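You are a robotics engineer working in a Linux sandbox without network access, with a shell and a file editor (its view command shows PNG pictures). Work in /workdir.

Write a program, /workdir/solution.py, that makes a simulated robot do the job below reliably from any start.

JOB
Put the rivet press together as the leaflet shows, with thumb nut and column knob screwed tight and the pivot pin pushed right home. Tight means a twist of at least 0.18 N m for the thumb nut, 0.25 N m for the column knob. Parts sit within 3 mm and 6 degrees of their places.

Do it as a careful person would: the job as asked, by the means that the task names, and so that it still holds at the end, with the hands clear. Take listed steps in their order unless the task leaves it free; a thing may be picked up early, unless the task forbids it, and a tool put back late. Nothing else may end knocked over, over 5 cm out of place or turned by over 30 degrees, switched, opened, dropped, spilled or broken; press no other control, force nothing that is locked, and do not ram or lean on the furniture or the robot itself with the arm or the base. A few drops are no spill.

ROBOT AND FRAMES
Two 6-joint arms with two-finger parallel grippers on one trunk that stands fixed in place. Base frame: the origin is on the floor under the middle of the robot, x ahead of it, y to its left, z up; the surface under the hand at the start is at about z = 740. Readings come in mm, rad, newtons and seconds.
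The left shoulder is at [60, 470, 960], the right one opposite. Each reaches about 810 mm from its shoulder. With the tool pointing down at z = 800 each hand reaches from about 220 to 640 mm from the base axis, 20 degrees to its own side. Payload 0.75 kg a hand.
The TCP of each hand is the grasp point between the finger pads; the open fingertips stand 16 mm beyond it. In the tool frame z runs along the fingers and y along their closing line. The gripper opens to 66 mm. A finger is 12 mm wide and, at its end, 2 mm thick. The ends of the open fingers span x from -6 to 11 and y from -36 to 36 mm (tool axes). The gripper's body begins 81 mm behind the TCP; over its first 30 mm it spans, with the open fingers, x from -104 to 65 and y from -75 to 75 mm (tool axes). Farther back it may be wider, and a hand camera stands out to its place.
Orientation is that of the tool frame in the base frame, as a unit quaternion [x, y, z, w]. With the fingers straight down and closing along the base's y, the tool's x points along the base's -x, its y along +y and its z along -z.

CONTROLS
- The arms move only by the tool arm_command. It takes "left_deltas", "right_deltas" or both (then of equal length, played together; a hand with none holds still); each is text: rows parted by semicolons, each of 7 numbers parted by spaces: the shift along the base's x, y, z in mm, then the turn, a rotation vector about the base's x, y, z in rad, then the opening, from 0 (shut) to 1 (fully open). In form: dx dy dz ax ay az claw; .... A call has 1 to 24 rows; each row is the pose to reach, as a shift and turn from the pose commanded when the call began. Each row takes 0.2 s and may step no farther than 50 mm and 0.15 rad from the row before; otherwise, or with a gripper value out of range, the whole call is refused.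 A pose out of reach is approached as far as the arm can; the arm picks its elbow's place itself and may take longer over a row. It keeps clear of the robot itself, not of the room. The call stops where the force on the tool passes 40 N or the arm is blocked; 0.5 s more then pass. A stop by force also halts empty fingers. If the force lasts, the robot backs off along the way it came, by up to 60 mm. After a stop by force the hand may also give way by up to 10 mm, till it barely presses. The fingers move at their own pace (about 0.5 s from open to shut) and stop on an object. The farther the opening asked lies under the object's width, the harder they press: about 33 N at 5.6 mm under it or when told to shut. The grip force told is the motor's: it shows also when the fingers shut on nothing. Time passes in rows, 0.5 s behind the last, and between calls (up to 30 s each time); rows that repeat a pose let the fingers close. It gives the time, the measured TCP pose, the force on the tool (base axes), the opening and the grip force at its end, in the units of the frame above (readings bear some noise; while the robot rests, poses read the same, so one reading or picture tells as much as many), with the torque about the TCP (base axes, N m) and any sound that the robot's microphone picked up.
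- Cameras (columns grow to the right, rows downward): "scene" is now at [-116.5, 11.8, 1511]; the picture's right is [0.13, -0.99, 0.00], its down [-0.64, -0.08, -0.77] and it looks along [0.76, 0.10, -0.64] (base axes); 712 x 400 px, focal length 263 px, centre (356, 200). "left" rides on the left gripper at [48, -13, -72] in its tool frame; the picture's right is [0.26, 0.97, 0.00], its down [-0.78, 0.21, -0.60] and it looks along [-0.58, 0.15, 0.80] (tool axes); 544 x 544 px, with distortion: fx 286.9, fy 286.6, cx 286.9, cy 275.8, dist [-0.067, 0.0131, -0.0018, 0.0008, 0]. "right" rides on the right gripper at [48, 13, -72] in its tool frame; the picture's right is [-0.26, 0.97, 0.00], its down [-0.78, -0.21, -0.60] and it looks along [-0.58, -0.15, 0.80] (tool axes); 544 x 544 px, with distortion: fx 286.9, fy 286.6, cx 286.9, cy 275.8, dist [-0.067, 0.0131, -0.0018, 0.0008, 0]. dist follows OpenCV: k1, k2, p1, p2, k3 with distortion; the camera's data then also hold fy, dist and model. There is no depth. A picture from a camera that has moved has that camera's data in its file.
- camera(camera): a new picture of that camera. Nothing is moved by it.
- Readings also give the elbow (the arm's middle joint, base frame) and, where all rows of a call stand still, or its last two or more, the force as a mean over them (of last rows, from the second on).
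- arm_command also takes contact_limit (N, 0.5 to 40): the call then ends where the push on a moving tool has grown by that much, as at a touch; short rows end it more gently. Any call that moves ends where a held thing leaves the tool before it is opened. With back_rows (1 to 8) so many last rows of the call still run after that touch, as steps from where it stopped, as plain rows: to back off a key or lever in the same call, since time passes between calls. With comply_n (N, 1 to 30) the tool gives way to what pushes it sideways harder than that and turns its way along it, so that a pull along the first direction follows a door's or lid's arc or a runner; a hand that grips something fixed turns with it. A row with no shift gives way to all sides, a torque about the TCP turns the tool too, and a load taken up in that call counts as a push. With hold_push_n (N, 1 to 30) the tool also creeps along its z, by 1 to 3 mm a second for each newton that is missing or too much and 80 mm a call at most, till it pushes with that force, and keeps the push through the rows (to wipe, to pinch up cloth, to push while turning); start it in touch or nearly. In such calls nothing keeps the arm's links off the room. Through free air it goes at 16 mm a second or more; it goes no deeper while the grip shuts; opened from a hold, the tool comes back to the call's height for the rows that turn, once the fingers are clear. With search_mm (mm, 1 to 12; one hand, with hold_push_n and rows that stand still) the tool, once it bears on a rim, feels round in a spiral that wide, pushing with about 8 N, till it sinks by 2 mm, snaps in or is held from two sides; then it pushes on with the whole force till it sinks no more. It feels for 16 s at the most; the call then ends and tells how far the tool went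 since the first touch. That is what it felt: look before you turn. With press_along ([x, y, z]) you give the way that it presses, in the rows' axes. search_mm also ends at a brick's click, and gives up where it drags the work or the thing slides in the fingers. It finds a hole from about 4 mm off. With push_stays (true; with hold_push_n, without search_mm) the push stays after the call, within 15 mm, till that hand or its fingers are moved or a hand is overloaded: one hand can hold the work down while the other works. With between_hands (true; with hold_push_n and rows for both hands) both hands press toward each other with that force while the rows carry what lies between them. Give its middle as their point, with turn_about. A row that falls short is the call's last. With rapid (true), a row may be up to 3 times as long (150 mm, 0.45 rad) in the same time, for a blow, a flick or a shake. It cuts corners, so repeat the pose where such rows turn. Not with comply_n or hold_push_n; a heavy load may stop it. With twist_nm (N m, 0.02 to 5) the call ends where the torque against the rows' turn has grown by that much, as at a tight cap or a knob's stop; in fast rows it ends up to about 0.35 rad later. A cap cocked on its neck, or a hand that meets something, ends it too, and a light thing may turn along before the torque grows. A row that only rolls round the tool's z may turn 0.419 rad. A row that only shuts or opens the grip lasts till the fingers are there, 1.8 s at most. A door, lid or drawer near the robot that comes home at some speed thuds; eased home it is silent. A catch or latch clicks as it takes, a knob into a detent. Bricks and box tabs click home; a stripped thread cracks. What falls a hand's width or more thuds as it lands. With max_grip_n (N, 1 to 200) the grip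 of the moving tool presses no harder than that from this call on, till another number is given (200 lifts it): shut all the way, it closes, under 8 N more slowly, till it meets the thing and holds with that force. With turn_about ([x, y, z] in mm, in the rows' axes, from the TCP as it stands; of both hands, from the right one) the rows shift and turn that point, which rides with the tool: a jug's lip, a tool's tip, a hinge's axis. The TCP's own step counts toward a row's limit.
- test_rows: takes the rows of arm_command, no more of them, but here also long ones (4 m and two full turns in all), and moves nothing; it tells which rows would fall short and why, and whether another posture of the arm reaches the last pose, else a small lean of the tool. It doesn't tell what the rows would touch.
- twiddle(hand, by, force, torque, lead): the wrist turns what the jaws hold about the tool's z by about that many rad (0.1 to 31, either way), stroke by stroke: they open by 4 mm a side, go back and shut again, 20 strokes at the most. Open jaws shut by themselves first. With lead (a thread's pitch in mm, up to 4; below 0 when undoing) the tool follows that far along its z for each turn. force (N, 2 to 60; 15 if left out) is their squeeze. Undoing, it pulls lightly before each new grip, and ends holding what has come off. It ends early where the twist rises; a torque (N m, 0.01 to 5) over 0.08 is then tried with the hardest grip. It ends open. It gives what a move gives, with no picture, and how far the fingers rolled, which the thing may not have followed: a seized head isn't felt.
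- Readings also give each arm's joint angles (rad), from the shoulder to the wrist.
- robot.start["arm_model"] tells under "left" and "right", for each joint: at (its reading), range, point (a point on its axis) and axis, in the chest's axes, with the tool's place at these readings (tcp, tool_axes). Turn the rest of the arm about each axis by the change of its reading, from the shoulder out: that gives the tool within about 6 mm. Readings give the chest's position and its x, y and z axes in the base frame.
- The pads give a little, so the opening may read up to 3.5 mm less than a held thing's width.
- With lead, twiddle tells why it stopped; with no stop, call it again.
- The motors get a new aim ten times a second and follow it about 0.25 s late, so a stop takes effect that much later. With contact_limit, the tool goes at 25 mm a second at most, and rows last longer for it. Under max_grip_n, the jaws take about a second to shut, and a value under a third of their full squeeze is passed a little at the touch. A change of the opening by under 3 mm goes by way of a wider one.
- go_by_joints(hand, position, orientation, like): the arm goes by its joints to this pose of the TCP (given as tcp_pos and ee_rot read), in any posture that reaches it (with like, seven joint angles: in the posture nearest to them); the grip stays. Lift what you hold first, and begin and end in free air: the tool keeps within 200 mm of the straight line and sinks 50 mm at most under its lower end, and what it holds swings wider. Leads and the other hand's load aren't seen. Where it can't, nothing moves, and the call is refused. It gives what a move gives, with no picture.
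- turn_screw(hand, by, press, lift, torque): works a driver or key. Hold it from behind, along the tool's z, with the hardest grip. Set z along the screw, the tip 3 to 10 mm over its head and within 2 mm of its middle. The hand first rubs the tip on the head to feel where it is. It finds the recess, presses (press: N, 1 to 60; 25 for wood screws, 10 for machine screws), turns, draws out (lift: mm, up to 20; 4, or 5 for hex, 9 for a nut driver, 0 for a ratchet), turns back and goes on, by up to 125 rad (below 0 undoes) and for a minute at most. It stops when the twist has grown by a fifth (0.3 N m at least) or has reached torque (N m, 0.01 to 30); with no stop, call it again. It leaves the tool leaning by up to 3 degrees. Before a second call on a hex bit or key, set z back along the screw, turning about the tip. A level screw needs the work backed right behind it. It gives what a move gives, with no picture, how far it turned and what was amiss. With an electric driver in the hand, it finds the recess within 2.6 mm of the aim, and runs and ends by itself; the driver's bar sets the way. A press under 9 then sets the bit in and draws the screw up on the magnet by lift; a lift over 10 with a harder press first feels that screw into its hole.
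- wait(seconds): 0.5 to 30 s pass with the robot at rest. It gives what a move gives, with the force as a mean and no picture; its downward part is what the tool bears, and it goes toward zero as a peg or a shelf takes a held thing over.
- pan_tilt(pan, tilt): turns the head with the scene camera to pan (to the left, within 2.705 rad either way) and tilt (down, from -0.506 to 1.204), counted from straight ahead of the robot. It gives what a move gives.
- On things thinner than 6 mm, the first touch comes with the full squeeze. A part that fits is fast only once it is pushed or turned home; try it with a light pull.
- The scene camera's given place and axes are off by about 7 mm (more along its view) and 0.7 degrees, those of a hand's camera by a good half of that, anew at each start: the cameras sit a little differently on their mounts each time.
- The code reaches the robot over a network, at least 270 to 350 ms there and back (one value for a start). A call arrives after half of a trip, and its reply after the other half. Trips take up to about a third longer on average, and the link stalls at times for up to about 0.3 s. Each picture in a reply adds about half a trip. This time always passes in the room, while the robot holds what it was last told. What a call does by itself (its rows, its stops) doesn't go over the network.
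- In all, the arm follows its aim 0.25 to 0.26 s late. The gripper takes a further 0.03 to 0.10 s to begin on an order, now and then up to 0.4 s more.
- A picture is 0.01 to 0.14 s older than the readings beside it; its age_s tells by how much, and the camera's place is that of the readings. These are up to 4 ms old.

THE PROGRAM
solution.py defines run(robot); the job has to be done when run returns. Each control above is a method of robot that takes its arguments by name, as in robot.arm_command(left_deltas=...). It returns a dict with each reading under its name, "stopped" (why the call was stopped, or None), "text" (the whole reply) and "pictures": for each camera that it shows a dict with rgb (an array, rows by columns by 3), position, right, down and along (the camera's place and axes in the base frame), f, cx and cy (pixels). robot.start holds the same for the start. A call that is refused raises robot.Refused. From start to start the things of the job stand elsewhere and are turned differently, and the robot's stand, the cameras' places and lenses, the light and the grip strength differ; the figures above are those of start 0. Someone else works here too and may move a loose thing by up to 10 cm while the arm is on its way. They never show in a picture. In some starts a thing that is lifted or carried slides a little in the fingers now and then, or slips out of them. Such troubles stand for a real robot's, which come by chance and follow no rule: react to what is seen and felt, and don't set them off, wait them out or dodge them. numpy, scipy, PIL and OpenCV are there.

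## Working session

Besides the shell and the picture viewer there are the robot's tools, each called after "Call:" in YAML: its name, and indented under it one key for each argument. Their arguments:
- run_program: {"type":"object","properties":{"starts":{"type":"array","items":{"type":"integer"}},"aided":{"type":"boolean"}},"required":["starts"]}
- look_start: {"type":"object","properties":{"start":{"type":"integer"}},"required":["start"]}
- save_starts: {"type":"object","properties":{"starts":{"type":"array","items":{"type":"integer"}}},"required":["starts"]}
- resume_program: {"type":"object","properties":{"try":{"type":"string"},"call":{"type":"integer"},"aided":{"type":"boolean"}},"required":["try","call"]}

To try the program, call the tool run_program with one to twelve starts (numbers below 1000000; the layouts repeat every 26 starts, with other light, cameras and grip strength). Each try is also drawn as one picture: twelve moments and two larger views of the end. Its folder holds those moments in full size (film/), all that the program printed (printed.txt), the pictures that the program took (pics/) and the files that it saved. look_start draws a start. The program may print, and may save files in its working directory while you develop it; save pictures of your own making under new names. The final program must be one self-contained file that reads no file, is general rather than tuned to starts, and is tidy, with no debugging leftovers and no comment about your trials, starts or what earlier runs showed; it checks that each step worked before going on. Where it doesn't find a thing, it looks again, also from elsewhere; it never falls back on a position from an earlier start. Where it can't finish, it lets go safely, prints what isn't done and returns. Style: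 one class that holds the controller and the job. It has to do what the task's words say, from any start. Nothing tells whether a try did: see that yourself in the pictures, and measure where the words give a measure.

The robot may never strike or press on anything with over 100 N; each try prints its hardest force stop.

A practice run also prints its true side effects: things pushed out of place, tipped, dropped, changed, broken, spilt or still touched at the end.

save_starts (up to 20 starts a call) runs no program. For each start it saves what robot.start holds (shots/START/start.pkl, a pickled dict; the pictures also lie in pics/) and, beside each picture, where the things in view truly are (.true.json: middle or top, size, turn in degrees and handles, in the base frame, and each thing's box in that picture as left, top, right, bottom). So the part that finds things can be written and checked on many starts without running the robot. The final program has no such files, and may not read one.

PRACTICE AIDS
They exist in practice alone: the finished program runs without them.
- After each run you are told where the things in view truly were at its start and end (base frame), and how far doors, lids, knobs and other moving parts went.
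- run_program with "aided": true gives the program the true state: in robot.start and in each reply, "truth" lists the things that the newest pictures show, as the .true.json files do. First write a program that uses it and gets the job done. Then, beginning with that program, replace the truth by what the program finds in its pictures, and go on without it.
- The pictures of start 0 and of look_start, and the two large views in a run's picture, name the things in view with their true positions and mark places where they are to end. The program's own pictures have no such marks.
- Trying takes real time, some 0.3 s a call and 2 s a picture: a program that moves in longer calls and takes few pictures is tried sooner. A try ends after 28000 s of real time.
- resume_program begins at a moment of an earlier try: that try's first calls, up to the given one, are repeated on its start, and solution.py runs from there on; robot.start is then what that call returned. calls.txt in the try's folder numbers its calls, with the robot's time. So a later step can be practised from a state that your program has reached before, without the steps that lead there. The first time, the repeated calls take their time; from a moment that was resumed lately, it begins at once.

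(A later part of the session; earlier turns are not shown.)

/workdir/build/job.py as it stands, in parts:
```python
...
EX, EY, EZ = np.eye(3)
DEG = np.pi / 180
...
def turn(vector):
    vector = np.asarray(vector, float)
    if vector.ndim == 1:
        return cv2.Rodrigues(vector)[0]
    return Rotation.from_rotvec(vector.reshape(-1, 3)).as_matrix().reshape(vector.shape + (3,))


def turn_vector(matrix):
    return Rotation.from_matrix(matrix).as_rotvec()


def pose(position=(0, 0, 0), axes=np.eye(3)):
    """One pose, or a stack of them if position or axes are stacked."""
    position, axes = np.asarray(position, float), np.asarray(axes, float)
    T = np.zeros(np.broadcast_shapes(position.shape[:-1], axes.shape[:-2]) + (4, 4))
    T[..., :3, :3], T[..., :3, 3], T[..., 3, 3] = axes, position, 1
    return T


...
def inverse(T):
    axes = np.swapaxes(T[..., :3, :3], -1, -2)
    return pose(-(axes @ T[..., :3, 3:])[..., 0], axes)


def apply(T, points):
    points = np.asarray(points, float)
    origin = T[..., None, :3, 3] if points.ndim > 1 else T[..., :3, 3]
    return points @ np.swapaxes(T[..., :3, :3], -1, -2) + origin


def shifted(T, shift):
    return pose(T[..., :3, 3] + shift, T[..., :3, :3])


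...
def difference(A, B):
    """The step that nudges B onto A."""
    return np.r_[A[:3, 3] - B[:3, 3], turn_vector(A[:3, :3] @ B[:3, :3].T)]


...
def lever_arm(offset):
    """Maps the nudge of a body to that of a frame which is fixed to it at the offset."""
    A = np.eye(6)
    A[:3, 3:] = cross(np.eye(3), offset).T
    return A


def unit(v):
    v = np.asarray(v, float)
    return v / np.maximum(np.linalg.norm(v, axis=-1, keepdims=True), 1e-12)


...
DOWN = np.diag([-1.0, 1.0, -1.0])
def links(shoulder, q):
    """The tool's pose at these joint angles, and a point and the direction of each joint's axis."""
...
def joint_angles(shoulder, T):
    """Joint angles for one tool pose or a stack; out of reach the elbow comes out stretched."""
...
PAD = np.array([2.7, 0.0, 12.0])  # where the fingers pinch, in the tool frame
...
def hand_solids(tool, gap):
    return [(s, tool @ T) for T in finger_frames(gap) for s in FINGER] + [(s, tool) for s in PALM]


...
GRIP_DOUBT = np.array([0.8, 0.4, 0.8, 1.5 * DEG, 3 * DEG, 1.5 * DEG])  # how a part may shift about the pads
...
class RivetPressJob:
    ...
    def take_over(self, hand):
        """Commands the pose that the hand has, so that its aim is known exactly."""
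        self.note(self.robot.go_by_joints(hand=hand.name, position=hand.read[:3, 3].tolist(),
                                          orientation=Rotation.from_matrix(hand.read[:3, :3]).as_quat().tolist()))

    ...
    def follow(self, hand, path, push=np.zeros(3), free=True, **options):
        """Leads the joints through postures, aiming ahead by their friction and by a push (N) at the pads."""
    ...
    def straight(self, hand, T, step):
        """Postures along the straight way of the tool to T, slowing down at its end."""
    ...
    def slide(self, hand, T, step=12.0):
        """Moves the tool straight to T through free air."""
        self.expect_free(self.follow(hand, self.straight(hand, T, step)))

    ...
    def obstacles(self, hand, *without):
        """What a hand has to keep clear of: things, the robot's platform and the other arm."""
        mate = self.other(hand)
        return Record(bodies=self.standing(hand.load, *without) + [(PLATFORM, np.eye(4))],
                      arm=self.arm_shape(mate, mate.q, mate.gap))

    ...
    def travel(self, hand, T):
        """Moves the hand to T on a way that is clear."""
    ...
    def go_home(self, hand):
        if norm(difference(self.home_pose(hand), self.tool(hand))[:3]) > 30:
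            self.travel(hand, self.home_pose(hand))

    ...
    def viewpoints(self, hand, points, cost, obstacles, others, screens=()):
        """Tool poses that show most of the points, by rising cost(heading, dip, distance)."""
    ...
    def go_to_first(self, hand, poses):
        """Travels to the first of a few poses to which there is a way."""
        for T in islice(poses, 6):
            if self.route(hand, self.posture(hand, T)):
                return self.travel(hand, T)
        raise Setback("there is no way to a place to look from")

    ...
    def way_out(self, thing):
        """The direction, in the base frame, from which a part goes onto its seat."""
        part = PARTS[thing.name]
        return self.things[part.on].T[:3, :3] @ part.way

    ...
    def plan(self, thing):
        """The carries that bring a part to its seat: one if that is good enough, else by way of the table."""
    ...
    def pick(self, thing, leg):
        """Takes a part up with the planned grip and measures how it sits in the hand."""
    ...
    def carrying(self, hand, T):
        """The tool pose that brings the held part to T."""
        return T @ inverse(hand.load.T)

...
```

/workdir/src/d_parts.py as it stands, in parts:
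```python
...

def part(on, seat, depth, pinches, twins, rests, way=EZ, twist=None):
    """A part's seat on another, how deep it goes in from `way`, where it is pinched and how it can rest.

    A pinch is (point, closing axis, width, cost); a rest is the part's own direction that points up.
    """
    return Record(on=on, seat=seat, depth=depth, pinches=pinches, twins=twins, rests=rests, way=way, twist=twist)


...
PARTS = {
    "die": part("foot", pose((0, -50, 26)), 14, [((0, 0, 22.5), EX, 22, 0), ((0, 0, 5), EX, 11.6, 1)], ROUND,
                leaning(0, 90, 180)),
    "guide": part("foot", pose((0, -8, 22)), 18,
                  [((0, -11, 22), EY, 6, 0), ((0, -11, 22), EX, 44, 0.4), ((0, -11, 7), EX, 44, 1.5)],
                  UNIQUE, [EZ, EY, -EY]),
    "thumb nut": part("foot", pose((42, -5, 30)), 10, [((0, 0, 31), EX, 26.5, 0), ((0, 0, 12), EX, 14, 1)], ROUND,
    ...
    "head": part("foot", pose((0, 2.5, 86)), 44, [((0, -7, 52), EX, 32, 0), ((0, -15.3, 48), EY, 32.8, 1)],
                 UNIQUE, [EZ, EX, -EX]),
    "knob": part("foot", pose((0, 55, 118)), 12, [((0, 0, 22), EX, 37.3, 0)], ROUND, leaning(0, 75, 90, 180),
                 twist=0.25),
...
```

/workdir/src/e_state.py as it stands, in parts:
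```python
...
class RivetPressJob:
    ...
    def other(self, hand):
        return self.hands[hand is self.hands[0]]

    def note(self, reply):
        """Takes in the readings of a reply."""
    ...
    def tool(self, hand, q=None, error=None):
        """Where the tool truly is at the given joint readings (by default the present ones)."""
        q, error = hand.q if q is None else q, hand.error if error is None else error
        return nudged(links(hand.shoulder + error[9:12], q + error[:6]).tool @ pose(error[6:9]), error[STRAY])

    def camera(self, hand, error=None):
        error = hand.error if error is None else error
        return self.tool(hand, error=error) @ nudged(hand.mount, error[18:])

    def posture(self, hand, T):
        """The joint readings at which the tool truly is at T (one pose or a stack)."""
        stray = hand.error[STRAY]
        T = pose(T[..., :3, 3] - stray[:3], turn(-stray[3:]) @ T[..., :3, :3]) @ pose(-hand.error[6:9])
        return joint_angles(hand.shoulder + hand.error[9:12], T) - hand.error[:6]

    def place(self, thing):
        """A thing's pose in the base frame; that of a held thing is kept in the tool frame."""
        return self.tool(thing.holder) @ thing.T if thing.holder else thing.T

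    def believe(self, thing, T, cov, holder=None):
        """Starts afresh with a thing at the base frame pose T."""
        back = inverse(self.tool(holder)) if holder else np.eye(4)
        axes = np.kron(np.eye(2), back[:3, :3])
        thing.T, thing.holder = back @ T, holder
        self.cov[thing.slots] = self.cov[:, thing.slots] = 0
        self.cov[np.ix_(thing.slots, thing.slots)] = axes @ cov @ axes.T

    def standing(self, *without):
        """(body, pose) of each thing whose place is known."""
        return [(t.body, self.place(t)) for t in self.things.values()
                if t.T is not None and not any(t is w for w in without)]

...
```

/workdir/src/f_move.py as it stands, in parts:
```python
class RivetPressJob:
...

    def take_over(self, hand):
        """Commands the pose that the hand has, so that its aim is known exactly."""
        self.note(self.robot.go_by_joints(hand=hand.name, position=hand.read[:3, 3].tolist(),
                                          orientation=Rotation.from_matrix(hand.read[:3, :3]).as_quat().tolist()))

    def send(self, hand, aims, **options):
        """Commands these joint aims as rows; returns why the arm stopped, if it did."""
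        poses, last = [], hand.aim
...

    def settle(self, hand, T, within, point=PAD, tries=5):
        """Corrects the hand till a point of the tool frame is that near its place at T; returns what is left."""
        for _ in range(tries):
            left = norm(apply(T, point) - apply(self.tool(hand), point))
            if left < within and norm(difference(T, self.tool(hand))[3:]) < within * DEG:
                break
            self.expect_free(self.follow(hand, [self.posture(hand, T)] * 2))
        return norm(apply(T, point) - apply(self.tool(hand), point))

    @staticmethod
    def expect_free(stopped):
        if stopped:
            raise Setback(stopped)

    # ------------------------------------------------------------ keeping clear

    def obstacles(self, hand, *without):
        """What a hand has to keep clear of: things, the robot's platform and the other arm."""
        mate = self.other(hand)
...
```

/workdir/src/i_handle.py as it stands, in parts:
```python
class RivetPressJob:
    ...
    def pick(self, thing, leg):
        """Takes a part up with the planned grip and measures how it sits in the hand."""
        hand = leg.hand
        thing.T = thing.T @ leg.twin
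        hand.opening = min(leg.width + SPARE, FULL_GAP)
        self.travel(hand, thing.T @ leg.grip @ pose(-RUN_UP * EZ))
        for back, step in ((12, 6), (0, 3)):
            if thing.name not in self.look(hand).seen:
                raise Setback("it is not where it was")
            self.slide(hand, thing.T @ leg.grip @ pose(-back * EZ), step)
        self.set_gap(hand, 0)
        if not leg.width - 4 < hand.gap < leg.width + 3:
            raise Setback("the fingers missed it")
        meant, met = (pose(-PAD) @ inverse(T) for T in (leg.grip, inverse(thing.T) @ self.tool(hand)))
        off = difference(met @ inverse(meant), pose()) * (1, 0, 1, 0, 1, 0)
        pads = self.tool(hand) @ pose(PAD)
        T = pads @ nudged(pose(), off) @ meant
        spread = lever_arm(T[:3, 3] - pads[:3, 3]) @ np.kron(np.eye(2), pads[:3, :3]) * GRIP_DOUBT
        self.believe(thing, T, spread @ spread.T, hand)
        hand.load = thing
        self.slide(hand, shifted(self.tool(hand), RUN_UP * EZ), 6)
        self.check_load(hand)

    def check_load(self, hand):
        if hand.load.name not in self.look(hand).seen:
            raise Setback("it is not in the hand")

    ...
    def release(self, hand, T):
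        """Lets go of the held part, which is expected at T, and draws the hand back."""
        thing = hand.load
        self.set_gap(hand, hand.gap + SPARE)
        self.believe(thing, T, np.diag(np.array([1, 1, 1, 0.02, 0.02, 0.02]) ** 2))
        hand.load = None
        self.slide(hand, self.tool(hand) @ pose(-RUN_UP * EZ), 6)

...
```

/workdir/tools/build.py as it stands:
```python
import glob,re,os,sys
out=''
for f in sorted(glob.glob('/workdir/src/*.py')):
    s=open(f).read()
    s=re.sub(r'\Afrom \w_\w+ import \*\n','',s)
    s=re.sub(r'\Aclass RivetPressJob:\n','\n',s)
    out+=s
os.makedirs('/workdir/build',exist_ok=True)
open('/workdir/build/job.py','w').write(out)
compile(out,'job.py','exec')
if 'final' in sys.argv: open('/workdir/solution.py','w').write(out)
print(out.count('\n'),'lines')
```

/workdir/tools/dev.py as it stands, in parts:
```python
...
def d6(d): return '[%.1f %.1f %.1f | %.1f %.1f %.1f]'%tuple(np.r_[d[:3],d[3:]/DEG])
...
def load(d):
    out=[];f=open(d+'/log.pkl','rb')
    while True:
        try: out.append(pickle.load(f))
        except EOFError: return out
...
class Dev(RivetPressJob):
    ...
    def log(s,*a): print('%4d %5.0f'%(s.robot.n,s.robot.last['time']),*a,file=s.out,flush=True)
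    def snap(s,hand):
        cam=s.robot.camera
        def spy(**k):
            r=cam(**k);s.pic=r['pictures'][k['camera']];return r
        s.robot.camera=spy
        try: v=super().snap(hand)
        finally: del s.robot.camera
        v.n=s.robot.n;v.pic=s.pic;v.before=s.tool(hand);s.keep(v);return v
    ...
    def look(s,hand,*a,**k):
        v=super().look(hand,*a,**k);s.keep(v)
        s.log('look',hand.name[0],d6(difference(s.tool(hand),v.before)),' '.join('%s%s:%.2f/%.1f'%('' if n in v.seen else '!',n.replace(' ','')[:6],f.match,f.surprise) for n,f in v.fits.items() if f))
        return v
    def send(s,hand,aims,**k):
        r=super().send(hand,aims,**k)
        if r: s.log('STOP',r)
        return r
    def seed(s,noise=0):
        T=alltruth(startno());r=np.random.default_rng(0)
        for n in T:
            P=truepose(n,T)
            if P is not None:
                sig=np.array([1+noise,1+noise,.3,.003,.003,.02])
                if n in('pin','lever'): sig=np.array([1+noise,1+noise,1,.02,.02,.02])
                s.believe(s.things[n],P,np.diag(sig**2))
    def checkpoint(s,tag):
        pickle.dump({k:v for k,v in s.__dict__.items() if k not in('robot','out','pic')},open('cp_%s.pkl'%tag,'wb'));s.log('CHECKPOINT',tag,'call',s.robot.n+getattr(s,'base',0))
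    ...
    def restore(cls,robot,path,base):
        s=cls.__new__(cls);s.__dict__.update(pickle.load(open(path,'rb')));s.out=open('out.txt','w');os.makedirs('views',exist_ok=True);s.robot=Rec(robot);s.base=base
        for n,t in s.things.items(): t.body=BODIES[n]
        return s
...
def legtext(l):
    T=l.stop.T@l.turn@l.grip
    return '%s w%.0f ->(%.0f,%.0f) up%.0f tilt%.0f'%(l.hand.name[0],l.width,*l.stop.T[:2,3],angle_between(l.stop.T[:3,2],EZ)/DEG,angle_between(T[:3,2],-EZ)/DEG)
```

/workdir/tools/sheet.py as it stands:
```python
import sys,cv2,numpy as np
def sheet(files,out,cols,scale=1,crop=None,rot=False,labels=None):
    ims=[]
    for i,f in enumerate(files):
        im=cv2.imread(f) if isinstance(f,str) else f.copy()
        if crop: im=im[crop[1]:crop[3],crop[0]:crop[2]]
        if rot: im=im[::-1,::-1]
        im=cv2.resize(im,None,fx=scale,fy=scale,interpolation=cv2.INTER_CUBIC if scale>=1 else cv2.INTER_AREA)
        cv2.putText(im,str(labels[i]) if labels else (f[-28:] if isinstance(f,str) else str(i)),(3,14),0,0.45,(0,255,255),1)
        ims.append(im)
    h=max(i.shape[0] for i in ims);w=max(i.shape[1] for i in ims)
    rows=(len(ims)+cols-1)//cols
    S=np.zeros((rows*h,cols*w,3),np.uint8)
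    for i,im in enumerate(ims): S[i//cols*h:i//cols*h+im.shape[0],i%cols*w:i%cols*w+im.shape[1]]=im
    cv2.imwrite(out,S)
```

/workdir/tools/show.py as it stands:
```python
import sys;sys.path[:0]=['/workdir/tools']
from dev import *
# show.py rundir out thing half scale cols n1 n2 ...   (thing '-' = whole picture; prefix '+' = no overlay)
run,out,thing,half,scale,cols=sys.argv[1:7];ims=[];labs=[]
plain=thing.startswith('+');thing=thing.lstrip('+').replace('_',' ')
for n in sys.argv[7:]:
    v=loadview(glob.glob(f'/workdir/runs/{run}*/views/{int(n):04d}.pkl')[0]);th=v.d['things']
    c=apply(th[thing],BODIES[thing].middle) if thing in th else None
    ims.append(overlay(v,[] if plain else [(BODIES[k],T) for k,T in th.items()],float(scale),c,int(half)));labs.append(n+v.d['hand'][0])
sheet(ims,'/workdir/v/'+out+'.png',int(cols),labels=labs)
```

```bash
cd /workdir; cat > src/j_mount.py <<'E'
class RivetPressJob:
    # ------------------------------------------------------------ mounting

    def station(self, hand, leg, height):
        """The tool pose that holds the part at a height over its seat."""
        thing = hand.load
        return self.carrying(hand, shifted(self.seat(thing) @ leg.turn, height * self.way_out(thing)))

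    def misfit(self, thing, leg):
        """Height of the held part's leading end over its seat, its sideways miss there and its turn from it."""
        seat, T, way = self.seat(thing) @ leg.turn, self.place(thing), self.way_out(thing)
        lead = apply(inverse(leg.turn), PARTS[thing.name].lead)
        off = apply(T, lead) - apply(seat, lead)
        return float(off @ way), off - (off @ way) * way, difference(T, seat)[3:]

    def watch(self, hand, points):
        """Brings the other hand's camera to where it sees the points across this hand's line of sight."""
        mate, sight = self.other(hand), unit(points.mean(0) - self.camera(hand)[:3, 3])

        def cost(heading, dip, distance):
            ray = np.stack([np.cos(heading) * np.cos(dip), np.sin(heading) * np.cos(dip), -np.sin(dip)], -1)
            return 1.5 * (ray @ sight) ** 2 + 1.5 * (dip - 0.3) ** 2 + distance / 120

        self.go_to_first(mate, self.viewpoints(mate, points, cost, self.obstacles(mate), self.standing(),
                                               hand_solids(self.tool(hand), hand.gap)))
E
python3 - <<'E'
s=open('/workdir/src/d_parts.py').read()
s=s.replace("def part(on, seat, depth, pinches, twins, rests, way=EZ, twist=None):","def part(on, seat, depth, pinches, twins, rests, lead=(0, 0, 0), way=EZ, twist=None):")
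s=s.replace("""    return Record(on=on, seat=seat, depth=depth, pinches=pinches, twins=twins, rests=rests, way=way, twist=twist)""","""    return Record(on=on, seat=seat, depth=depth, pinches=pinches, twins=twins, rests=rests, lead=lead, way=way,
                  twist=twist)""")
s=s.replace("UNIQUE, [EZ, EY, -EY]),","UNIQUE, [EZ, EY, -EY], lead=(42, 3, 0)),")
s=s.replace("UNIQUE, [EZ, EX, -EX]),\n    \"knob\"","UNIQUE, [EZ, EX, -EX], lead=(0, 52.5, 0)),\n    \"knob\"")
s=s.replace("UNIQUE, [EZ, EX, -EX]),\n    \"pin\"","UNIQUE, [EZ, EX, -EX],\n                  lead=(0, 71, 0)),\n    \"pin\"")
open('/workdir/src/d_parts.py','w').write(s)
E
python3 tools/build.py
cat > solution.py <<'E'
import sys;sys.path[:0]=['/workdir/tools']
from dev import *
SURVEY=[(400,400,990,10,-5),(420,480,1010,-90,0),(540,320,1010,-90,0),(360,160,1010,0,15),(400,130,960,-20,-20)]
def fit(j,th,leg,tag):
    h,m,r=j.misfit(th,leg);j.log('   ',tag,'h %.1f'%h,'miss',m,'turn',r/DEG,'F',th.holder.force if th.holder else '')
def run(robot):
    j=Dev(robot);j.seed()
    try:
        for h in j.hands:
            j.take_over(h);h.aim=h.read
        for h in j.hands: j.go_home(h)
        for h in j.hands:
            for x,y,z,yaw,p in SURVEY:
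                j.travel(h,pose((x,h.side*y,z),turn(EZ*h.side*yaw*DEG)@turn(EY*p*DEG)@DOWN));j.look(h)
            j.log('err',h.error[:6]/DEG,h.error[6:12])
            T=pose((450,h.side*200,920),DOWN);j.travel(h,T);j.look(h)
            for a in (-1.3,1.3):
                q=h.q.copy();q[5]=j.posture(h,T)[5]+a;j.follow(h,np.linspace(h.q,q,16));j.look(h)
            j.log('err',h.error[:6]/DEG,h.error[6:12])
            j.go_home(h)
        j.checkpoint('a')
        th=j.things['die'];leg=j.plan(th)[0];h=leg.hand;j.log(legtext(leg))
        j.pick(th,leg);j.log('gap',h.gap,'inhand',d6(difference(th.T,inverse(leg.grip))))
        d=PARTS[th.name].depth
        j.travel(h,j.station(h,leg,d+40));fit(j,th,leg,'arrive')
        j.slide(h,j.station(h,leg,d+14),5);fit(j,th,leg,'slide');j.look(h);fit(j,th,leg,'own')
        j.watch(h,np.vstack([apply(j.place(th),th.body.point[::3]),apply(j.seat(th),th.body.point[::3])+(0,0,15)]));j.look(j.other(h));fit(j,th,leg,'mate')
        j.slide(h,j.station(h,leg,d+4),2);fit(j,th,leg,'slide');j.look(h);fit(j,th,leg,'own');j.look(j.other(h));fit(j,th,leg,'mate')
        j.checkpoint('b')
        j.follow(h,j.straight(h,j.station(h,leg,d-7),1.5),free=False);fit(j,th,leg,'in');j.look(j.other(h));fit(j,th,leg,'mate')
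    except Exception: j.log(traceback.format_exc())
E
```

```text
1269 lines
```

Call:
run_program:
  starts: [10]

```text
start 10: the program ran to its end; ended at 136 s after 59 calls; force stops 0; side effects: press die is still touched; picture: runs/015_start10/film.png
truly, at the start (base frame, mm): press foot middle [392.0, 72.0, 805.0], turned -117.0 degrees; brass die middle [408.0, 409.0, 754.0], turned 76.0 degrees; edge guide middle [383.0, 278.0, 756.0], turned -150.0 degrees; column spacer middle [467.0, 459.0, 781.0], turned -45.0 degrees; press head middle [607.0, 81.0, 784.0], turned -12.0 degrees; return spring middle [543.0, -99.0, 762.0], turned 127.0 degrees; press ram middle [496.0, -362.0, 785.0], turned -4.0 degrees; press lever middle [543.0, -245.0, 785.0], turned -90.0 degrees; pivot pin middle [478.0, -159.0, 765.0], turned 156.0 degrees; thumb nut middle [512.0, 250.0, 767.0], turned 138.0 degrees; column knob middle [569.0, 365.0, 764.0], turned 52.0 degrees; die board middle [554.0, 352.0, 750.0], turned -91.0 degrees; ram board middle [543.0, -170.0, 759.0], turned -90.0 degrees; leaflet middle [802.0, 151.0, 873.0], turned -89.0 degrees
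truly, at the end (base frame, mm): press foot middle [392.0, 72.0, 805.0], turned -117.0 degrees; brass die middle [350.0, 92.0, 794.0], turned 35.0 degrees; edge guide middle [383.0, 278.0, 756.0], turned -150.0 degrees; column spacer middle [467.0, 459.0, 781.0], turned -45.0 degrees; press head middle [607.0, 81.0, 784.0], turned -12.0 degrees; return spring middle [543.0, -99.0, 762.0], turned 127.0 degrees; press ram middle [496.0, -362.0, 785.0], turned -4.0 degrees; press lever middle [543.0, -245.0, 785.0], turned -90.0 degrees; pivot pin middle [478.0, -159.0, 765.0], turned 156.0 degrees; thumb nut middle [512.0, 250.0, 767.0], turned 138.0 degrees; column knob middle [569.0, 365.0, 764.0], turned 52.0 degrees; ram board middle [543.0, -170.0, 759.0], turned -90.0 degrees; die board middle [554.0, 352.0, 750.0], turned -91.0 degrees; leaflet middle [802.0, 151.0, 873.0], turned -89.0 degrees
```

```bash
cd /workdir; cat runs/015*/out.txt | cut -c1-220
```

```text
   6    12 look l [0.2 -1.1 -1.1 | -2.5 0.2 2.9] dieboa:0.52/1.2 spacer:0.74/1.0 guide:0.81/2.4 knob:0.70/0.4 thumbn:0.77/1.1 die:0.74/0.8
   8    18 look l [2.3 -2.1 -1.3 | -0.7 -0.1 -0.1] dieboa:0.65/1.7 guide:0.72/1.1 spacer:0.75/1.8 thumbn:0.70/1.5 die:0.74/0.7 knob:0.75/0.6
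  10    22 look l [-1.0 -0.6 -0.3 | -0.2 -0.1 -0.0] dieboa:0.68/1.5 head:0.67/1.7 guide:0.81/1.2 foot:0.67/1.1 knob:0.77/1.3 thumbn:0.56/1.3
  12    28 look l [-1.8 1.4 -0.7 | -0.1 -0.0 -0.0] foot:0.74/2.2 head:0.74/1.9 guide:0.69/2.0 thumbn:0.66/1.2
  14    32 look l [1.2 -0.2 -0.6 | 0.1 -0.2 0.0] foot:0.75/1.3 head:0.74/0.8 dieboa:0.52/1.3 thumbn:0.73/1.1 pin:0.60/0.5 knob:0.77/1.5
  14    32 err [ 0.9 -0.1  0.1 -3.1 -0.5 -1.1] [-1.   2.6  3.8 -1.2  2.1  0.1]
  16    35 look l [0.4 0.6 -0.3 | -0.1 -0.1 -0.1] dieboa:0.58/0.7 foot:0.52/1.5 guide:0.70/1.8 thumbn:0.70/1.2 head:0.87/0.7 spacer:0.56/1.7 die:0.65/1.2
  18    40 look l [-0.6 0.6 -0.9 | 0.1 0.1 0.1] dieboa:0.74/1.2 guide:0.80/1.7 spacer:0.75/0.5 thumbn:0.78/2.5 knob:0.83/1.2 die:0.74/0.5
  21    48 look l [-0.4 -0.7 -0.6 | 0.0 -0.2 -0.1] foot:0.61/1.1 dieboa:0.54/1.7 head:0.69/0.5 thumbn:0.69/1.9 spring:0.66/1.6
  21    48 err [ 1.  -0.1  0.1 -3.1 -0.6 -1. ] [-1.7  2.7  4.3 -2.4  2.4  0.5]
  24    55 look r [0.5 -2.0 -2.1 | 2.8 -0.9 -3.1] ram:0.79/0.8 lever:0.70/1.6 ramboa:0.66/1.6
  26    61 look r [-0.9 3.4 0.7 | -0.1 0.2 0.1] lever:0.74/0.9 ram:0.80/1.0
  28    65 look r [-0.8 5.0 -3.4 | 0.0 0.0 0.0] ramboa:0.64/2.2 lever:0.71/2.5 ram:0.85/2.5 pin:0.74/0.6 spring:0.77/1.0
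  30    71 look r [-2.2 -0.3 -0.1 | 0.3 -0.4 0.4] ramboa:0.71/1.7 lever:0.75/0.9 pin:0.61/2.1 foot:0.48/0.4 spring:0.77/0.8
  32    75 look r [0.1 1.6 0.0 | 0.1 -0.2 0.0] ramboa:0.74/1.9 lever:0.74/1.2 foot:0.62/2.5 pin:0.65/0.5 head:0.73/1.6 spring:0.77/0.4
  32    75 err [-0.7 -0.4  0.2  2.2 -1.4  1.6] [-1.3 -2.5  4.8 -3.9 -2.1 -0.1]
  34    78 look r [-0.0 -0.1 -0.6 | -0.0 -0.0 -0.0] ramboa:0.72/0.8 lever:0.75/0.9 ram:0.85/1.5 pin:0.71/1.1
  36    83 look r [-1.3 1.5 -0.4 | -0.0 0.0 0.1] ramboa:0.71/2.0 lever:0.83/1.8 head:0.75/1.4 foot:0.64/2.1 pin:0.72/1.3 spring:0.81/0.4
  39    92 look r [-0.1 -0.2 -0.1 | -0.0 0.1 -0.1] ramboa:0.74/0.5 lever:0.78/0.9 ram:0.82/1.2 pin:0.76/1.2
  39    92 err [-0.7 -0.3  0.1  2.2 -1.4  1.6] [-1.9 -2.6  5.  -4.8 -2.3  0.1]
  40    97 CHECKPOINT a call 40
  40    97 l w22 ->(347,94) up0 tilt0
  42   101 look l [0.0 0.4 -0.7 | -0.1 0.0 0.0] dieboa:0.64/1.5 die:0.79/1.9 knob:0.75/2.4 guide:0.62/3.1
  44   104 look l [-0.2 -0.0 0.4 | -0.2 0.1 -0.0] dieboa:0.58/1.7 die:0.74/1.3 knob:0.76/0.9
  48   111 look l [-0.2 -0.4 -0.1 | -0.0 -0.1 -0.1] die:0.74/3.6 knob:0.78/0.6 !dieboa:0.68/1.1 guide:0.77/0.9
  48   111 gap 20.3 inhand [-1.0 -1.1 -0.1 | -0.0 1.5 0.5]
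  49   116     arrive h 52.7 miss [ 0.  -0.9  0. ] turn [0.1 0.1 0.5] F [-2.7  4.4 -0.7]
  50   118     slide h 28.9 miss [-0.8 -0.2 -0. ] turn [-0.  -0.1 -0.4] F [-0.2  0.7  2.2]
  51   118 look l [0.3 0.5 -1.4 | 0.1 0.1 0.1] foot:0.75/2.0 ramboa:0.66/1.9 die:0.85/0.8 spring:0.63/1.8 pin:0.61/0.9
  51   118     own h 27.6 miss [-0.7  0.4 -0. ] turn [-0.   0.1 -0.3] F [-0.2  0.7  2.2]
  54   128 look r [0.0 -1.5 -1.5 | 0.3 0.1 0.4] foot:0.59/1.9 guide:0.77/1.7 die:0.60/2.5 thumbn:0.80/1.7
  54   128     mate h 26.2 miss [-0.8  2.1 -0. ] turn [ 0.2 -0.4 -0.2] F [ 0.5 -0.3  0. ]
  55   131     slide h 17.4 miss [-0.8  0.4 -0. ] turn [ 0.1  0.2 -0. ] F [-2.9  3.9  0.2]
  56   131 look l [-0.1 -0.1 -0.0 | -0.1 -0.1 -0.0] foot:0.74/1.1 ramboa:0.64/1.7 die:0.84/0.4 spring:0.70/1.0 pin:0.63/0.5
  56   131     own h 17.4 miss [-0.9  0.2 -0. ] turn [-0.   0.1 -0.1] F [-2.9  3.9  0.2]
  57   131 look r [0.1 0.1 -0.1 | -0.0 -0.0 0.0] foot:0.57/1.1 guide:0.73/0.4 die:0.59/1.9 thumbn:0.78/1.2
  57   131     mate h 17.6 miss [-0.7  0.3 -0. ] turn [ 0.3 -0.6 -0.2] F [-2.9  3.9  0.2]
  57   131 CHECKPOINT b call 57
  58   135     in h 12.9 miss [ 3.2 -2.2  0. ] turn [-0.3 -0.6  0.2] F [-3.9  4.9  5.9]
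  59   135 look r [-0.1 -0.0 -0.1 | -0.1 0.0 -0.0] foot:0.57/1.3 guide:0.73/0.7 die:0.65/1.2 thumbn:0.77/1.2
  59   135     mate h 12.8 miss [ 3.  -2.3  0. ] turn [-0.3 -0.9  0.2] F [-3.9  4.9  5.9]
```

```bash
cd /workdir; python3 tools/show.py 015 a die 75 3 3 44 48 56 54 57 59
```

```text
(no output)
```

View /workdir/v/a.png

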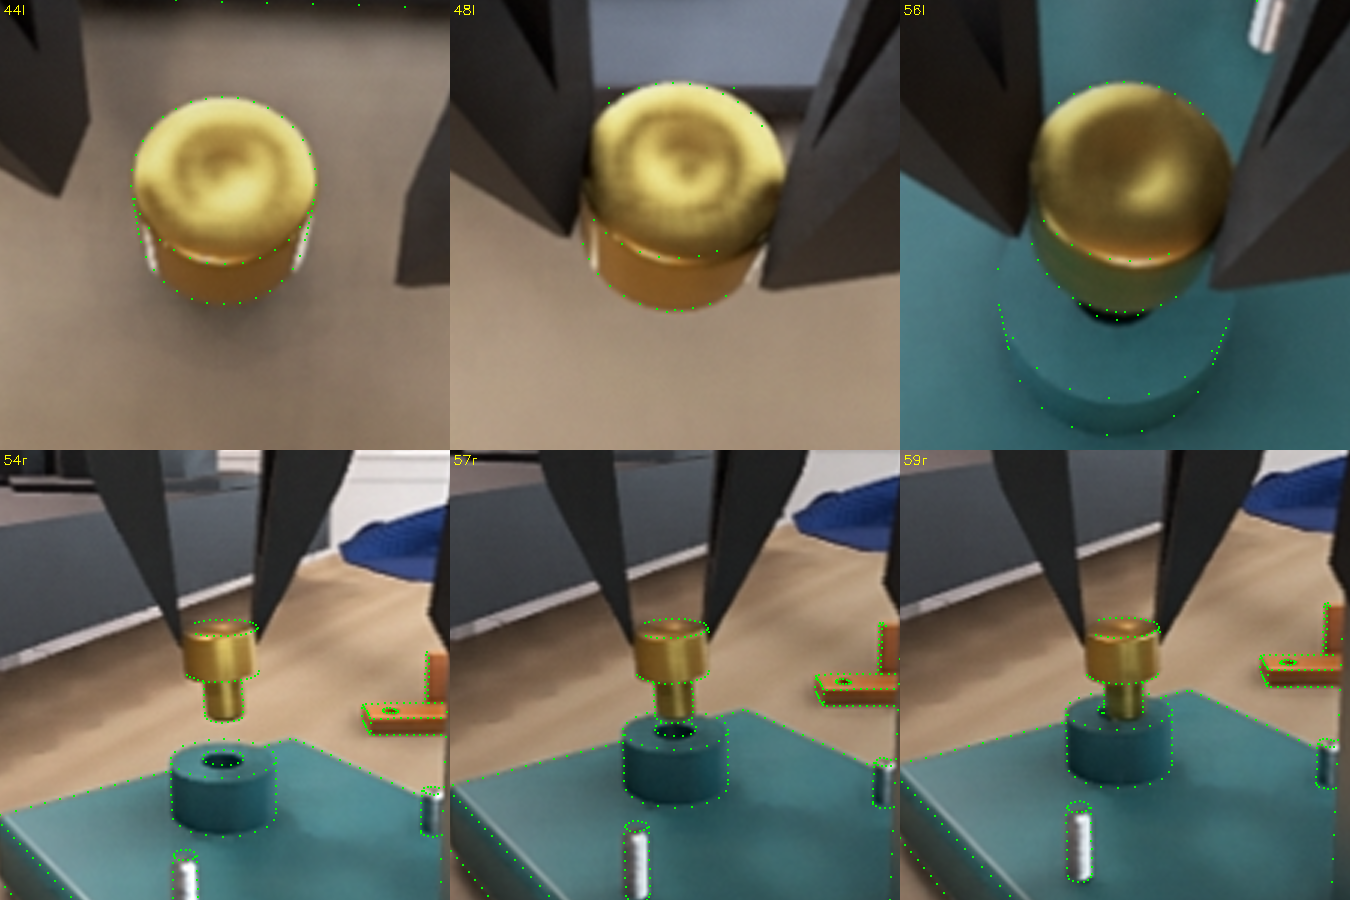

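```bash
cd /workdir; cat >> tools/dev.py <<'E'
def fit(j,th,leg,tag):
    h,m,r=j.misfit(th,leg);j.log('   ',tag,'h %.1f'%h,'miss',m,'turn',r/DEG,'F',th.holder.force if th.holder else '','gap',th.holder.gap if th.holder else '')
def head(r): return ' | '.join(l for l in r['text'].split('\n') if not re.match(r'(left_|right_|chest|head pan|time)',l))
E
cat > solution.py <<'E'
import sys;sys.path[:0]=['/workdir/tools']
from dev import *
def run(robot):
    j=Dev.restore(robot,'/workdir/runs/015_start10/cp_b.pkl',57)
    try:
        th=j.things['die'];h=th.holder;leg=Record(turn=inverse(j.seat(th))@j.place(th));leg.turn=pose(axes=turn(EZ*turn_vector(leg.turn[:3,:3])[2]));d=14
        for off in ((0,0,0),(2,0,0),(0,-2,0),(-2,2,0)):
            if any(off):
                j.slide(h,shifted(j.station(h,leg,d+14),off),4);j.slide(h,shifted(j.station(h,leg,d+3),off),2)
            fit(j,th,leg,'start')
            r=j.note(j.robot.arm_command(left_deltas='0 0 0 0 0 0 0; 0 0 0 0 0 0 0',hold_push_n=10,search_mm=4,press_along=[0,0,-1]));j.log(head(r),r['stopped']);fit(j,th,leg,'searched')
            a=h.read;r=j.note(j.robot.arm_command(left_deltas='0 0 0 0 0 0 0; 0 0 0 0 0 0 0'));j.log(head(r),d6(difference(h.read,a)));fit(j,th,leg,'idle')
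            j.take_over(h);h.aim=h.read;h.going*=0;fit(j,th,leg,'taken');j.look(j.other(h));fit(j,th,leg,'mate')
            j.follow(h,j.straight(h,shifted(j.tool(h),20*EZ),3),free=False)
    except Exception: j.log(traceback.format_exc())
E
```

```text
(no output)
```

Call:
resume_program:
  try: "015_start10"
  call: 57

```text
start 10: the program ran to its end; ended at 192 s after 26 calls; force stops 0; side effects: press die is still touched; picture: runs/016_start10/film.png
truly, at the start (base frame, mm): press foot middle [392.0, 72.0, 805.0], turned -117.0 degrees; brass die middle [408.0, 409.0, 754.0], turned 76.0 degrees; edge guide middle [383.0, 278.0, 756.0], turned -150.0 degrees; column spacer middle [467.0, 459.0, 781.0], turned -45.0 degrees; press head middle [607.0, 81.0, 784.0], turned -12.0 degrees; return spring middle [543.0, -99.0, 762.0], turned 127.0 degrees; press ram middle [496.0, -362.0, 785.0], turned -4.0 degrees; press lever middle [543.0, -245.0, 785.0], turned -90.0 degrees; pivot pin middle [478.0, -159.0, 765.0], turned 156.0 degrees; thumb nut middle [512.0, 250.0, 767.0], turned 138.0 degrees; column knob middle [569.0, 365.0, 764.0], turned 52.0 degrees; die board middle [554.0, 352.0, 750.0], turned -91.0 degrees; ram board middle [543.0, -170.0, 759.0], turned -90.0 degrees; leaflet middle [802.0, 151.0, 873.0], turned -89.0 degrees
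truly, at the end (base frame, mm): press foot middle [392.0, 72.0, 805.0], turned -117.0 degrees; brass die middle [335.0, 98.0, 816.0], turned 30.0 degrees; edge guide middle [383.0, 278.0, 756.0], turned -150.0 degrees; column spacer middle [467.0, 459.0, 781.0], turned -45.0 degrees; press head middle [607.0, 81.0, 784.0], turned -12.0 degrees; return spring middle [543.0, -99.0, 762.0], turned 127.0 degrees; press ram middle [496.0, -362.0, 785.0], turned -4.0 degrees; press lever middle [543.0, -245.0, 785.0], turned -90.0 degrees; pivot pin middle [478.0, -159.0, 765.0], turned 156.0 degrees; thumb nut middle [512.0, 250.0, 767.0], turned 138.0 degrees; column knob middle [569.0, 365.0, 764.0], turned 52.0 degrees; ram board middle [543.0, -170.0, 759.0], turned -90.0 degrees; die board middle [554.0, 352.0, 750.0], turned -91.0 degrees; leaflet middle [802.0, 151.0, 873.0], turned -89.0 degrees
```

```bash
cd /workdir; cat runs/016*/out.txt | cut -c1-420
```

```text
   0   128     start h 17.6 miss [-0.7  0.3 -0. ] turn [ 0.3 -0.6  0. ] F [-2.9  3.9  0.2] gap 20.3
   1   134 left joints allow a turn about the tool's z of: [2.967, -3.142] | the left tool went since the first touch: [-0.7, 1.7, -6.1] | stopped in row 2 (left hand): it sank and bears again, or is held from two sides; the commanded pose is now the measured one stopped in row 2 (left hand): it sank and bears again, or is held from two sides; the commanded pose is now the measured one
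   1   134     searched h -0.8 miss [ 1.5 -0.9  0. ] turn [-0.1 -1.4  0.4] F [-1.5  2.5  7.5] gap 19.6
   2   136 left joints allow a turn about the tool's z of: [2.967, -3.142] [-0.1 0.0 0.0 | 0.1 0.1 0.0]
   2   136     idle h -0.8 miss [ 1.4 -0.9  0. ] turn [-0.  -1.3  0.4] F [-0.5  1.1 -0.3] gap 19.6
   3   137     taken h -0.7 miss [ 1.5 -1.   0. ] turn [-0.2 -1.3  0.4] F [0.6 0.1 6.9] gap 19.6
   4   137 look r [-0.0 -0.1 0.0 | -0.0 0.0 0.0] foot:0.56/1.0 guide:0.77/0.4 die:0.62/1.7 thumbn:0.76/1.2
   4   137     mate h -1.3 miss [ 1.5 -1.3  0. ] turn [-0.4 -1.3  0.3] F [0.6 0.1 6.9] gap 19.6
   7   144     start h 19.1 miss [ 2.5 -0.1  0. ] turn [0.2 0.  0.3] F [ 1.6 -1.7  0.9] gap 19.6
   8   148 left joints allow a turn about the tool's z of: [2.967, -3.142] | the left tool went since the first touch: [-0.3, -0.4, -10.3] | stopped in row 2 (left hand): it sank and bears again, or is held from two sides; the commanded pose is now the measured one stopped in row 2 (left hand): it sank and bears again, or is held from two sides; the commanded pose is now the measured one
   8   148     searched h 1.7 miss [ 2.  -2.1  0. ] turn [-0.3  0.   0.1] F [-1.5 -0.6  5.4] gap 19.6
   9   149 left joints allow a turn about the tool's z of: [2.967, -3.142] [0.0 0.0 0.0 | 0.0 0.0 0.0]
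   9   149     idle h 1.7 miss [ 2.  -2.1  0. ] turn [-0.3  0.   0.1] F [-1.1  1.5 -0.5] gap 19.6
  10   150     taken h 1.7 miss [ 2. -2.  0.] turn [-0.3  0.   0.1] F [-0.4  0.3  4.1] gap 19.6
  11   150 look r [-0.0 -0.0 -0.0 | -0.0 -0.0 -0.0] foot:0.53/1.1 guide:0.76/0.6 die:0.66/1.1 thumbn:0.78/0.8
  11   150     mate h 2.1 miss [ 1.8 -2.   0. ] turn [-0.3  0.2  0.1] F [-0.4  0.3  4.1] gap 19.6
  14   157     start h 18.7 miss [ 0.2 -3.7  0. ] turn [-0.1 -0.1  0.1] F [1.1 0.3 1.3] gap 19.6
  15   164 left joints allow a turn about the tool's z of: [2.967, -3.142] | the left tool went since the first touch: [2.0, 0.9, -10.0] | stopped in row 2 (left hand): it sank and bears again, or is held from two sides; the commanded pose is now the measured one stopped in row 2 (left hand): it sank and bears again, or is held from two sides; the commanded pose is now the measured one
  15   164     searched h 3.4 miss [ 2.5 -2.6  0. ] turn [0.3 0.  0.1] F [-0.1  0.7  8.2] gap 20.0
  16   165 left joints allow a turn about the tool's z of: [2.967, -3.142] [0.0 0.0 0.0 | 0.0 0.0 0.0]
  16   165     idle h 3.4 miss [ 2.5 -2.6  0. ] turn [0.3 0.  0.1] F [-0.6  1.5 -1.1] gap 20.0
  17   166     taken h 3.4 miss [ 2.5 -2.6  0. ] turn [0.3 0.  0.1] F [ 1.1 -1.4  3.3] gap 20.0
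  18   166 look r [0.0 -0.0 -0.0 | 0.0 -0.0 0.0] foot:0.56/0.6 guide:0.76/0.3 die:0.67/1.6 thumbn:0.79/0.6
  18   166     mate h 3.9 miss [ 1.9 -2.6  0. ] turn [0.4 0.1 0.1] F [ 1.1 -1.4  3.3] gap 20.0
  21   173     start h 16.1 miss [-3.9  4.  -0. ] turn [ 0.3  0.  -0.1] F [0.1 0.9 0.4] gap 20.0
  22   186 left joints allow a turn about the tool's z of: [2.967, -3.142] | the left tool went since the first touch: [-9.8, 0.5, -2.2] None
  22   186     searched h 10.9 miss [-11.5   1.7  -0. ] turn [-0.6 -1.3  0.1] F [ 1.3 -0.6  8.9] gap 20.5
  23   187 left joints allow a turn about the tool's z of: [2.967, -3.142] [-0.2 0.2 0.0 | 0.2 0.0 0.0]
  23   187     idle h 10.9 miss [-11.8   2.   -0. ] turn [-0.5 -1.2  0.1] F [ 5.1 -5.2 10.5] gap 20.5
  24   188     taken h 10.9 miss [-12.    2.1  -0. ] turn [-0.6 -1.2  0.1] F [ 0.1 -0.3  7. ] gap 20.5
  25   188 look r [-0.0 -0.1 -0.0 | 0.0 -0.0 0.0] foot:0.55/0.6 guide:0.73/1.0 die:0.68/2.9 thumbn:0.76/1.2
  25   188     mate h 12.2 miss [-12.6   2.3  -0. ] turn [-0.6 -1.2  0.1] F [ 0.1 -0.3  7. ] gap 20.5
```

```bash
cd /workdir; python3 tools/show.py 016 a die 55 3.2 4 4 11 18 25
```

```text
(no output)
```

View /workdir/v/a.png

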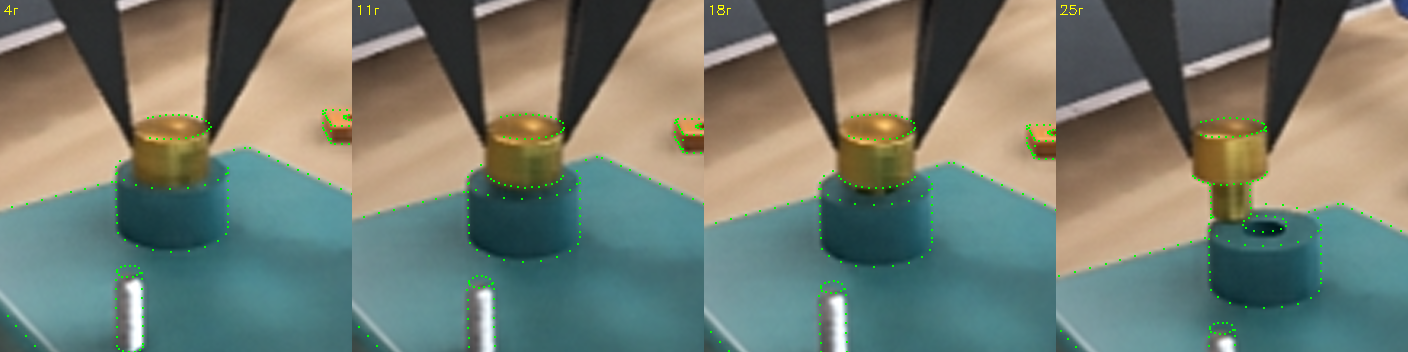

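```bash
cd /workdir; python3 - <<'E'
s=open('/workdir/src/f_move.py').read()
a=s.index("    def take_over");b=s.index("    def send")
s=s[:a]+'''    def take_over(self, hand):
        """Commands the pose that the hand has, so that its aim is known exactly."""
        hand.aim, hand.going = hand.read, np.zeros(6)
        self.note(self.robot.go_by_joints(hand=hand.name, position=hand.aim[:3, 3].tolist(),
                                          orientation=Rotation.from_matrix(hand.aim[:3, :3]).as_quat().tolist()))

'''+s[b:]
a=s.index("    def settle");b=s.index("    @staticmethod\n    def expect_free")
s=s[:a]+'''    def press(self, hand, way, force, **options):
        """Lets the robot push the tool along a direction, or feel its way along it, with a force."""
        here, there = (links(hand.shoulder, self.posture(hand, shifted(self.tool(hand), step * way))).tool
                       for step in (0, 10))
        stopped = self.send(hand, [joint_angles(hand.shoulder, hand.aim)] * 2, hold_push_n=force,
                            press_along=unit(there[:3, 3] - here[:3, 3]).tolist(), **options)
        if not stopped:
            self.take_over(hand)
        return stopped

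'''+s[b:]
open('/workdir/src/f_move.py','w').write(s)
s=open('/workdir/src/i_handle.py').read()
s=s.replace('''        spread = lever_arm(T[:3, 3] - pads[:3, 3]) @ np.kron(np.eye(2), pads[:3, :3]) * GRIP_DOUBT
        self.believe(thing, T, spread @ spread.T, hand)
        hand.load = thing
''','''        self.believe(thing, T, np.zeros((6, 6)), hand)
        hand.load = thing
        self.doubt_grip(hand)
''')
s=s.replace('''    def check_load(self''','''    def doubt_grip(self, hand, times=1.0):
        """Allows for the held part having shifted or turned about the pads."""
        spread = times * lever_arm(hand.load.T[:3, 3] - PAD) * GRIP_DOUBT
        self.cov[np.ix_(hand.load.slots, hand.load.slots)] += spread @ spread.T

    def check_load(self''')
open('/workdir/src/i_handle.py','w').write(s)
E
cat >> src/j_mount.py <<'E'

    def hover(self, hand, leg):
        """Holds the part just over where it goes in, checked by both cameras."""
        thing, part = hand.load, PARTS[hand.load.name]
        self.slide(hand, self.station(hand, leg, part.depth + 12), 4)
        self.doubt_grip(hand, 0.3)
        self.check_load(hand)
        near = thing.body.point[thing.body.point[:, 2] < 30][::4]
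        self.watch(hand, apply(self.place(thing), near))
        self.look(self.other(hand))
        self.slide(hand, self.station(hand, leg, part.depth + 3), 2)
E
python3 tools/build.py
cat > solution.py <<'E'
import sys;sys.path[:0]=['/workdir/tools']
from dev import *
def run(robot):
    j=Dev.restore(robot,'/workdir/runs/015_start10/cp_a.pkl',40)
    try:
      for n in ('die','guide','thumb nut'):
        th=j.things[n];leg=j.plan(th)[0];h=leg.hand;m=j.other(h);j.log(n,legtext(leg))
        j.go_home(m)
        j.pick(th,leg);j.log('gap',h.gap,'inhand',d6(difference(th.T,inverse(leg.grip))))
        d=PARTS[n].depth;way=j.way_out(th)
        j.travel(h,j.station(h,leg,d+25));j.hover(h,leg);fit(j,th,leg,'hover')
        j.leg=leg;j.checkpoint(n[:3])
        j.press(h,-way,8,search_mm=3);j.log(head(j.robot.last));fit(j,th,leg,'searched')
        j.doubt_grip(h);j.look(h);j.look(m);fit(j,th,leg,'seen')
        if PARTS[n].twist:
            j.go_home(m)
            for k in range(2):
                r=j.note(j.robot.twiddle(hand=h.name,by=12,force=15,torque=0.24,lead=1.0));j.log(head(r));fit(j,th,leg,'twiddled');j.log(h.q/DEG)
                j.snap(h)
            break
        j.follow(h,j.straight(h,j.station(h,leg,0),1.5),push=-5*way,free=False);fit(j,th,leg,'home')
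        j.release(h,j.seat(th)@leg.turn);j.look(m);j.look(h);fit(j,th,leg,'released')
    except Exception: j.log(traceback.format_exc())
E
```

```text
1287 lines
```

Call:
resume_program:
  try: "015_start10"
  call: 40

```text
start 10: the program ran to its end; ended at 156 s after 29 calls; force stops 0; side effects: none; picture: runs/017_start10/film.png
truly, at the start (base frame, mm): press foot middle [392.0, 72.0, 805.0], turned -117.0 degrees; brass die middle [408.0, 409.0, 754.0], turned 76.0 degrees; edge guide middle [383.0, 278.0, 756.0], turned -150.0 degrees; column spacer middle [467.0, 459.0, 781.0], turned -45.0 degrees; press head middle [607.0, 81.0, 784.0], turned -12.0 degrees; return spring middle [543.0, -99.0, 762.0], turned 127.0 degrees; press ram middle [496.0, -362.0, 785.0], turned -4.0 degrees; press lever middle [543.0, -245.0, 785.0], turned -90.0 degrees; pivot pin middle [478.0, -159.0, 765.0], turned 156.0 degrees; thumb nut middle [512.0, 250.0, 767.0], turned 138.0 degrees; column knob middle [569.0, 365.0, 764.0], turned 52.0 degrees; die board middle [554.0, 352.0, 750.0], turned -91.0 degrees; ram board middle [543.0, -170.0, 759.0], turned -90.0 degrees; leaflet middle [802.0, 151.0, 873.0], turned -89.0 degrees
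truly, at the end (base frame, mm): press foot middle [392.0, 72.0, 805.0], turned -117.0 degrees; brass die middle [347.0, 94.0, 780.0], turned 34.0 degrees; edge guide middle [368.0, 361.0, 756.0], turned -159.0 degrees; column spacer middle [467.0, 459.0, 781.0], turned -45.0 degrees; press head middle [607.0, 81.0, 784.0], turned -12.0 degrees; return spring middle [543.0, -99.0, 762.0], turned 127.0 degrees; press ram middle [496.0, -362.0, 785.0], turned -4.0 degrees; press lever middle [543.0, -245.0, 785.0], turned -90.0 degrees; pivot pin middle [478.0, -159.0, 765.0], turned 156.0 degrees; thumb nut middle [512.0, 250.0, 767.0], turned 138.0 degrees; column knob middle [569.0, 365.0, 764.0], turned 52.0 degrees; die board middle [554.0, 352.0, 750.0], turned -91.0 degrees; ram board middle [543.0, -170.0, 759.0], turned -90.0 degrees; leaflet middle [802.0, 151.0, 873.0], turned -89.0 degrees
```

```bash
cd /workdir; cat runs/017*/out.txt | sed 's/left joints allow[^|]*|//; s/; the commanded pose is now the measured one//' | grep -v ' look ' | cut -c1-420; tail -5 runs/017*/calls.txt | cut -c1-200
```

```text
   0    94 die l w22 ->(347,94) up0 tilt0
   8   108 gap 20.0 inhand [-1.3 -1.3 0.1 | 0.4 0.9 0.5]
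  15   127     hover h 17.5 miss [-0.5  1.8 -0. ] turn [ 0.3  0.1 -0.1] F [-2.7  4.   0.3] gap 20.0
  15   127 CHECKPOINT die call 55
  16   130 STOP stopped in row 2 (left hand): it sank and bears again, or is held from two sides
  16   130  the left tool went since the first touch: [0.2, -2.0, -7.8] | stopped in row 2 (left hand): it sank and bears again, or is held from two sides
  16   130     searched h 4.7 miss [ 0.9 -1.9  0. ] turn [-0.2 -0.2 -0.1] F [-2.3  2.5  5.1] gap 19.8
  18   130     seen h 4.2 miss [-0.4 -0.2 -0. ] turn [ 4.5  2.4 -0.4] F [-2.3  2.5  5.1] gap 19.8
  19   136     home h -0.5 miss [ 0.2 -0.7  0. ] turn [ 0.3  0.  -0.1] F [ 1.6 -2.5 -0.3] gap 19.8
  23   140     released h -2.0 miss [-0.1 -0.4  0. ] turn [-0.4 -0.6 -0. ] F  gap 
  23   140 guide l w44 ->(385,75) up0 tilt10
  29   155 Traceback (most recent call last):
  File "solution.py", line 9, in run
    j.pick(th,leg);j.log('gap',h.gap,'inhand',d6(difference(th.T,inverse(leg.grip))))
    ~~~~~~^^^^^^^^
  File "/workdir/build/job.py", line 1209, in pick
    raise Setback("it is not where it was")
job.Setback: it is not where it was

65 148.7 s arm_command
66 151.4 s arm_command
67 151.8 s camera
68 154.8 s arm_command
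69 155.2 s camera
```

```bash
cd /workdir; grep ' look ' runs/017*/out.txt | tail -7; python3 tools/show.py 017 a die 55 4 3 18 22 23
```

```text
  14   124 look r [0.1 -1.6 -1.5 | 0.2 0.1 0.4] foot:0.62/2.0 guide:0.78/1.8 die:0.68/2.2 thumbn:0.75/2.0
  17   130 look l [0.1 -0.1 -0.4 | -0.0 -0.1 -0.0] foot:0.68/1.3 ramboa:0.65/1.2 lever:0.74/1.2 die:0.91/1.8 spring:0.62/0.6 pin:0.66/0.5
  18   130 look r [-0.0 -0.0 -0.1 | 0.1 -0.1 -0.1] foot:0.56/1.5 guide:0.73/1.9 die:0.63/0.7 thumbn:0.77/1.0
  22   140 look r [0.0 0.1 0.1 | 0.0 0.0 0.0] foot:0.61/0.7 guide:0.77/0.8 die:0.84/2.1 thumbn:0.77/1.5
  23   140 look l [0.3 0.2 0.5 | -0.1 -0.0 -0.1] foot:0.67/1.5 ramboa:0.65/1.3 die:0.90/0.9 pin:0.60/1.1 spring:0.63/1.5
  27   151 look l [-0.7 -0.1 -0.4 | 0.1 0.0 -0.0] guide:0.81/1.3 foot:0.58/0.8 head:0.72/1.1 dieboa:0.48/1.3
  29   155 look l [0.1 -0.1 0.2 | -0.0 0.0 -0.0] !guide:0.00/0.0 foot:0.57/1.0 head:0.72/1.2
```

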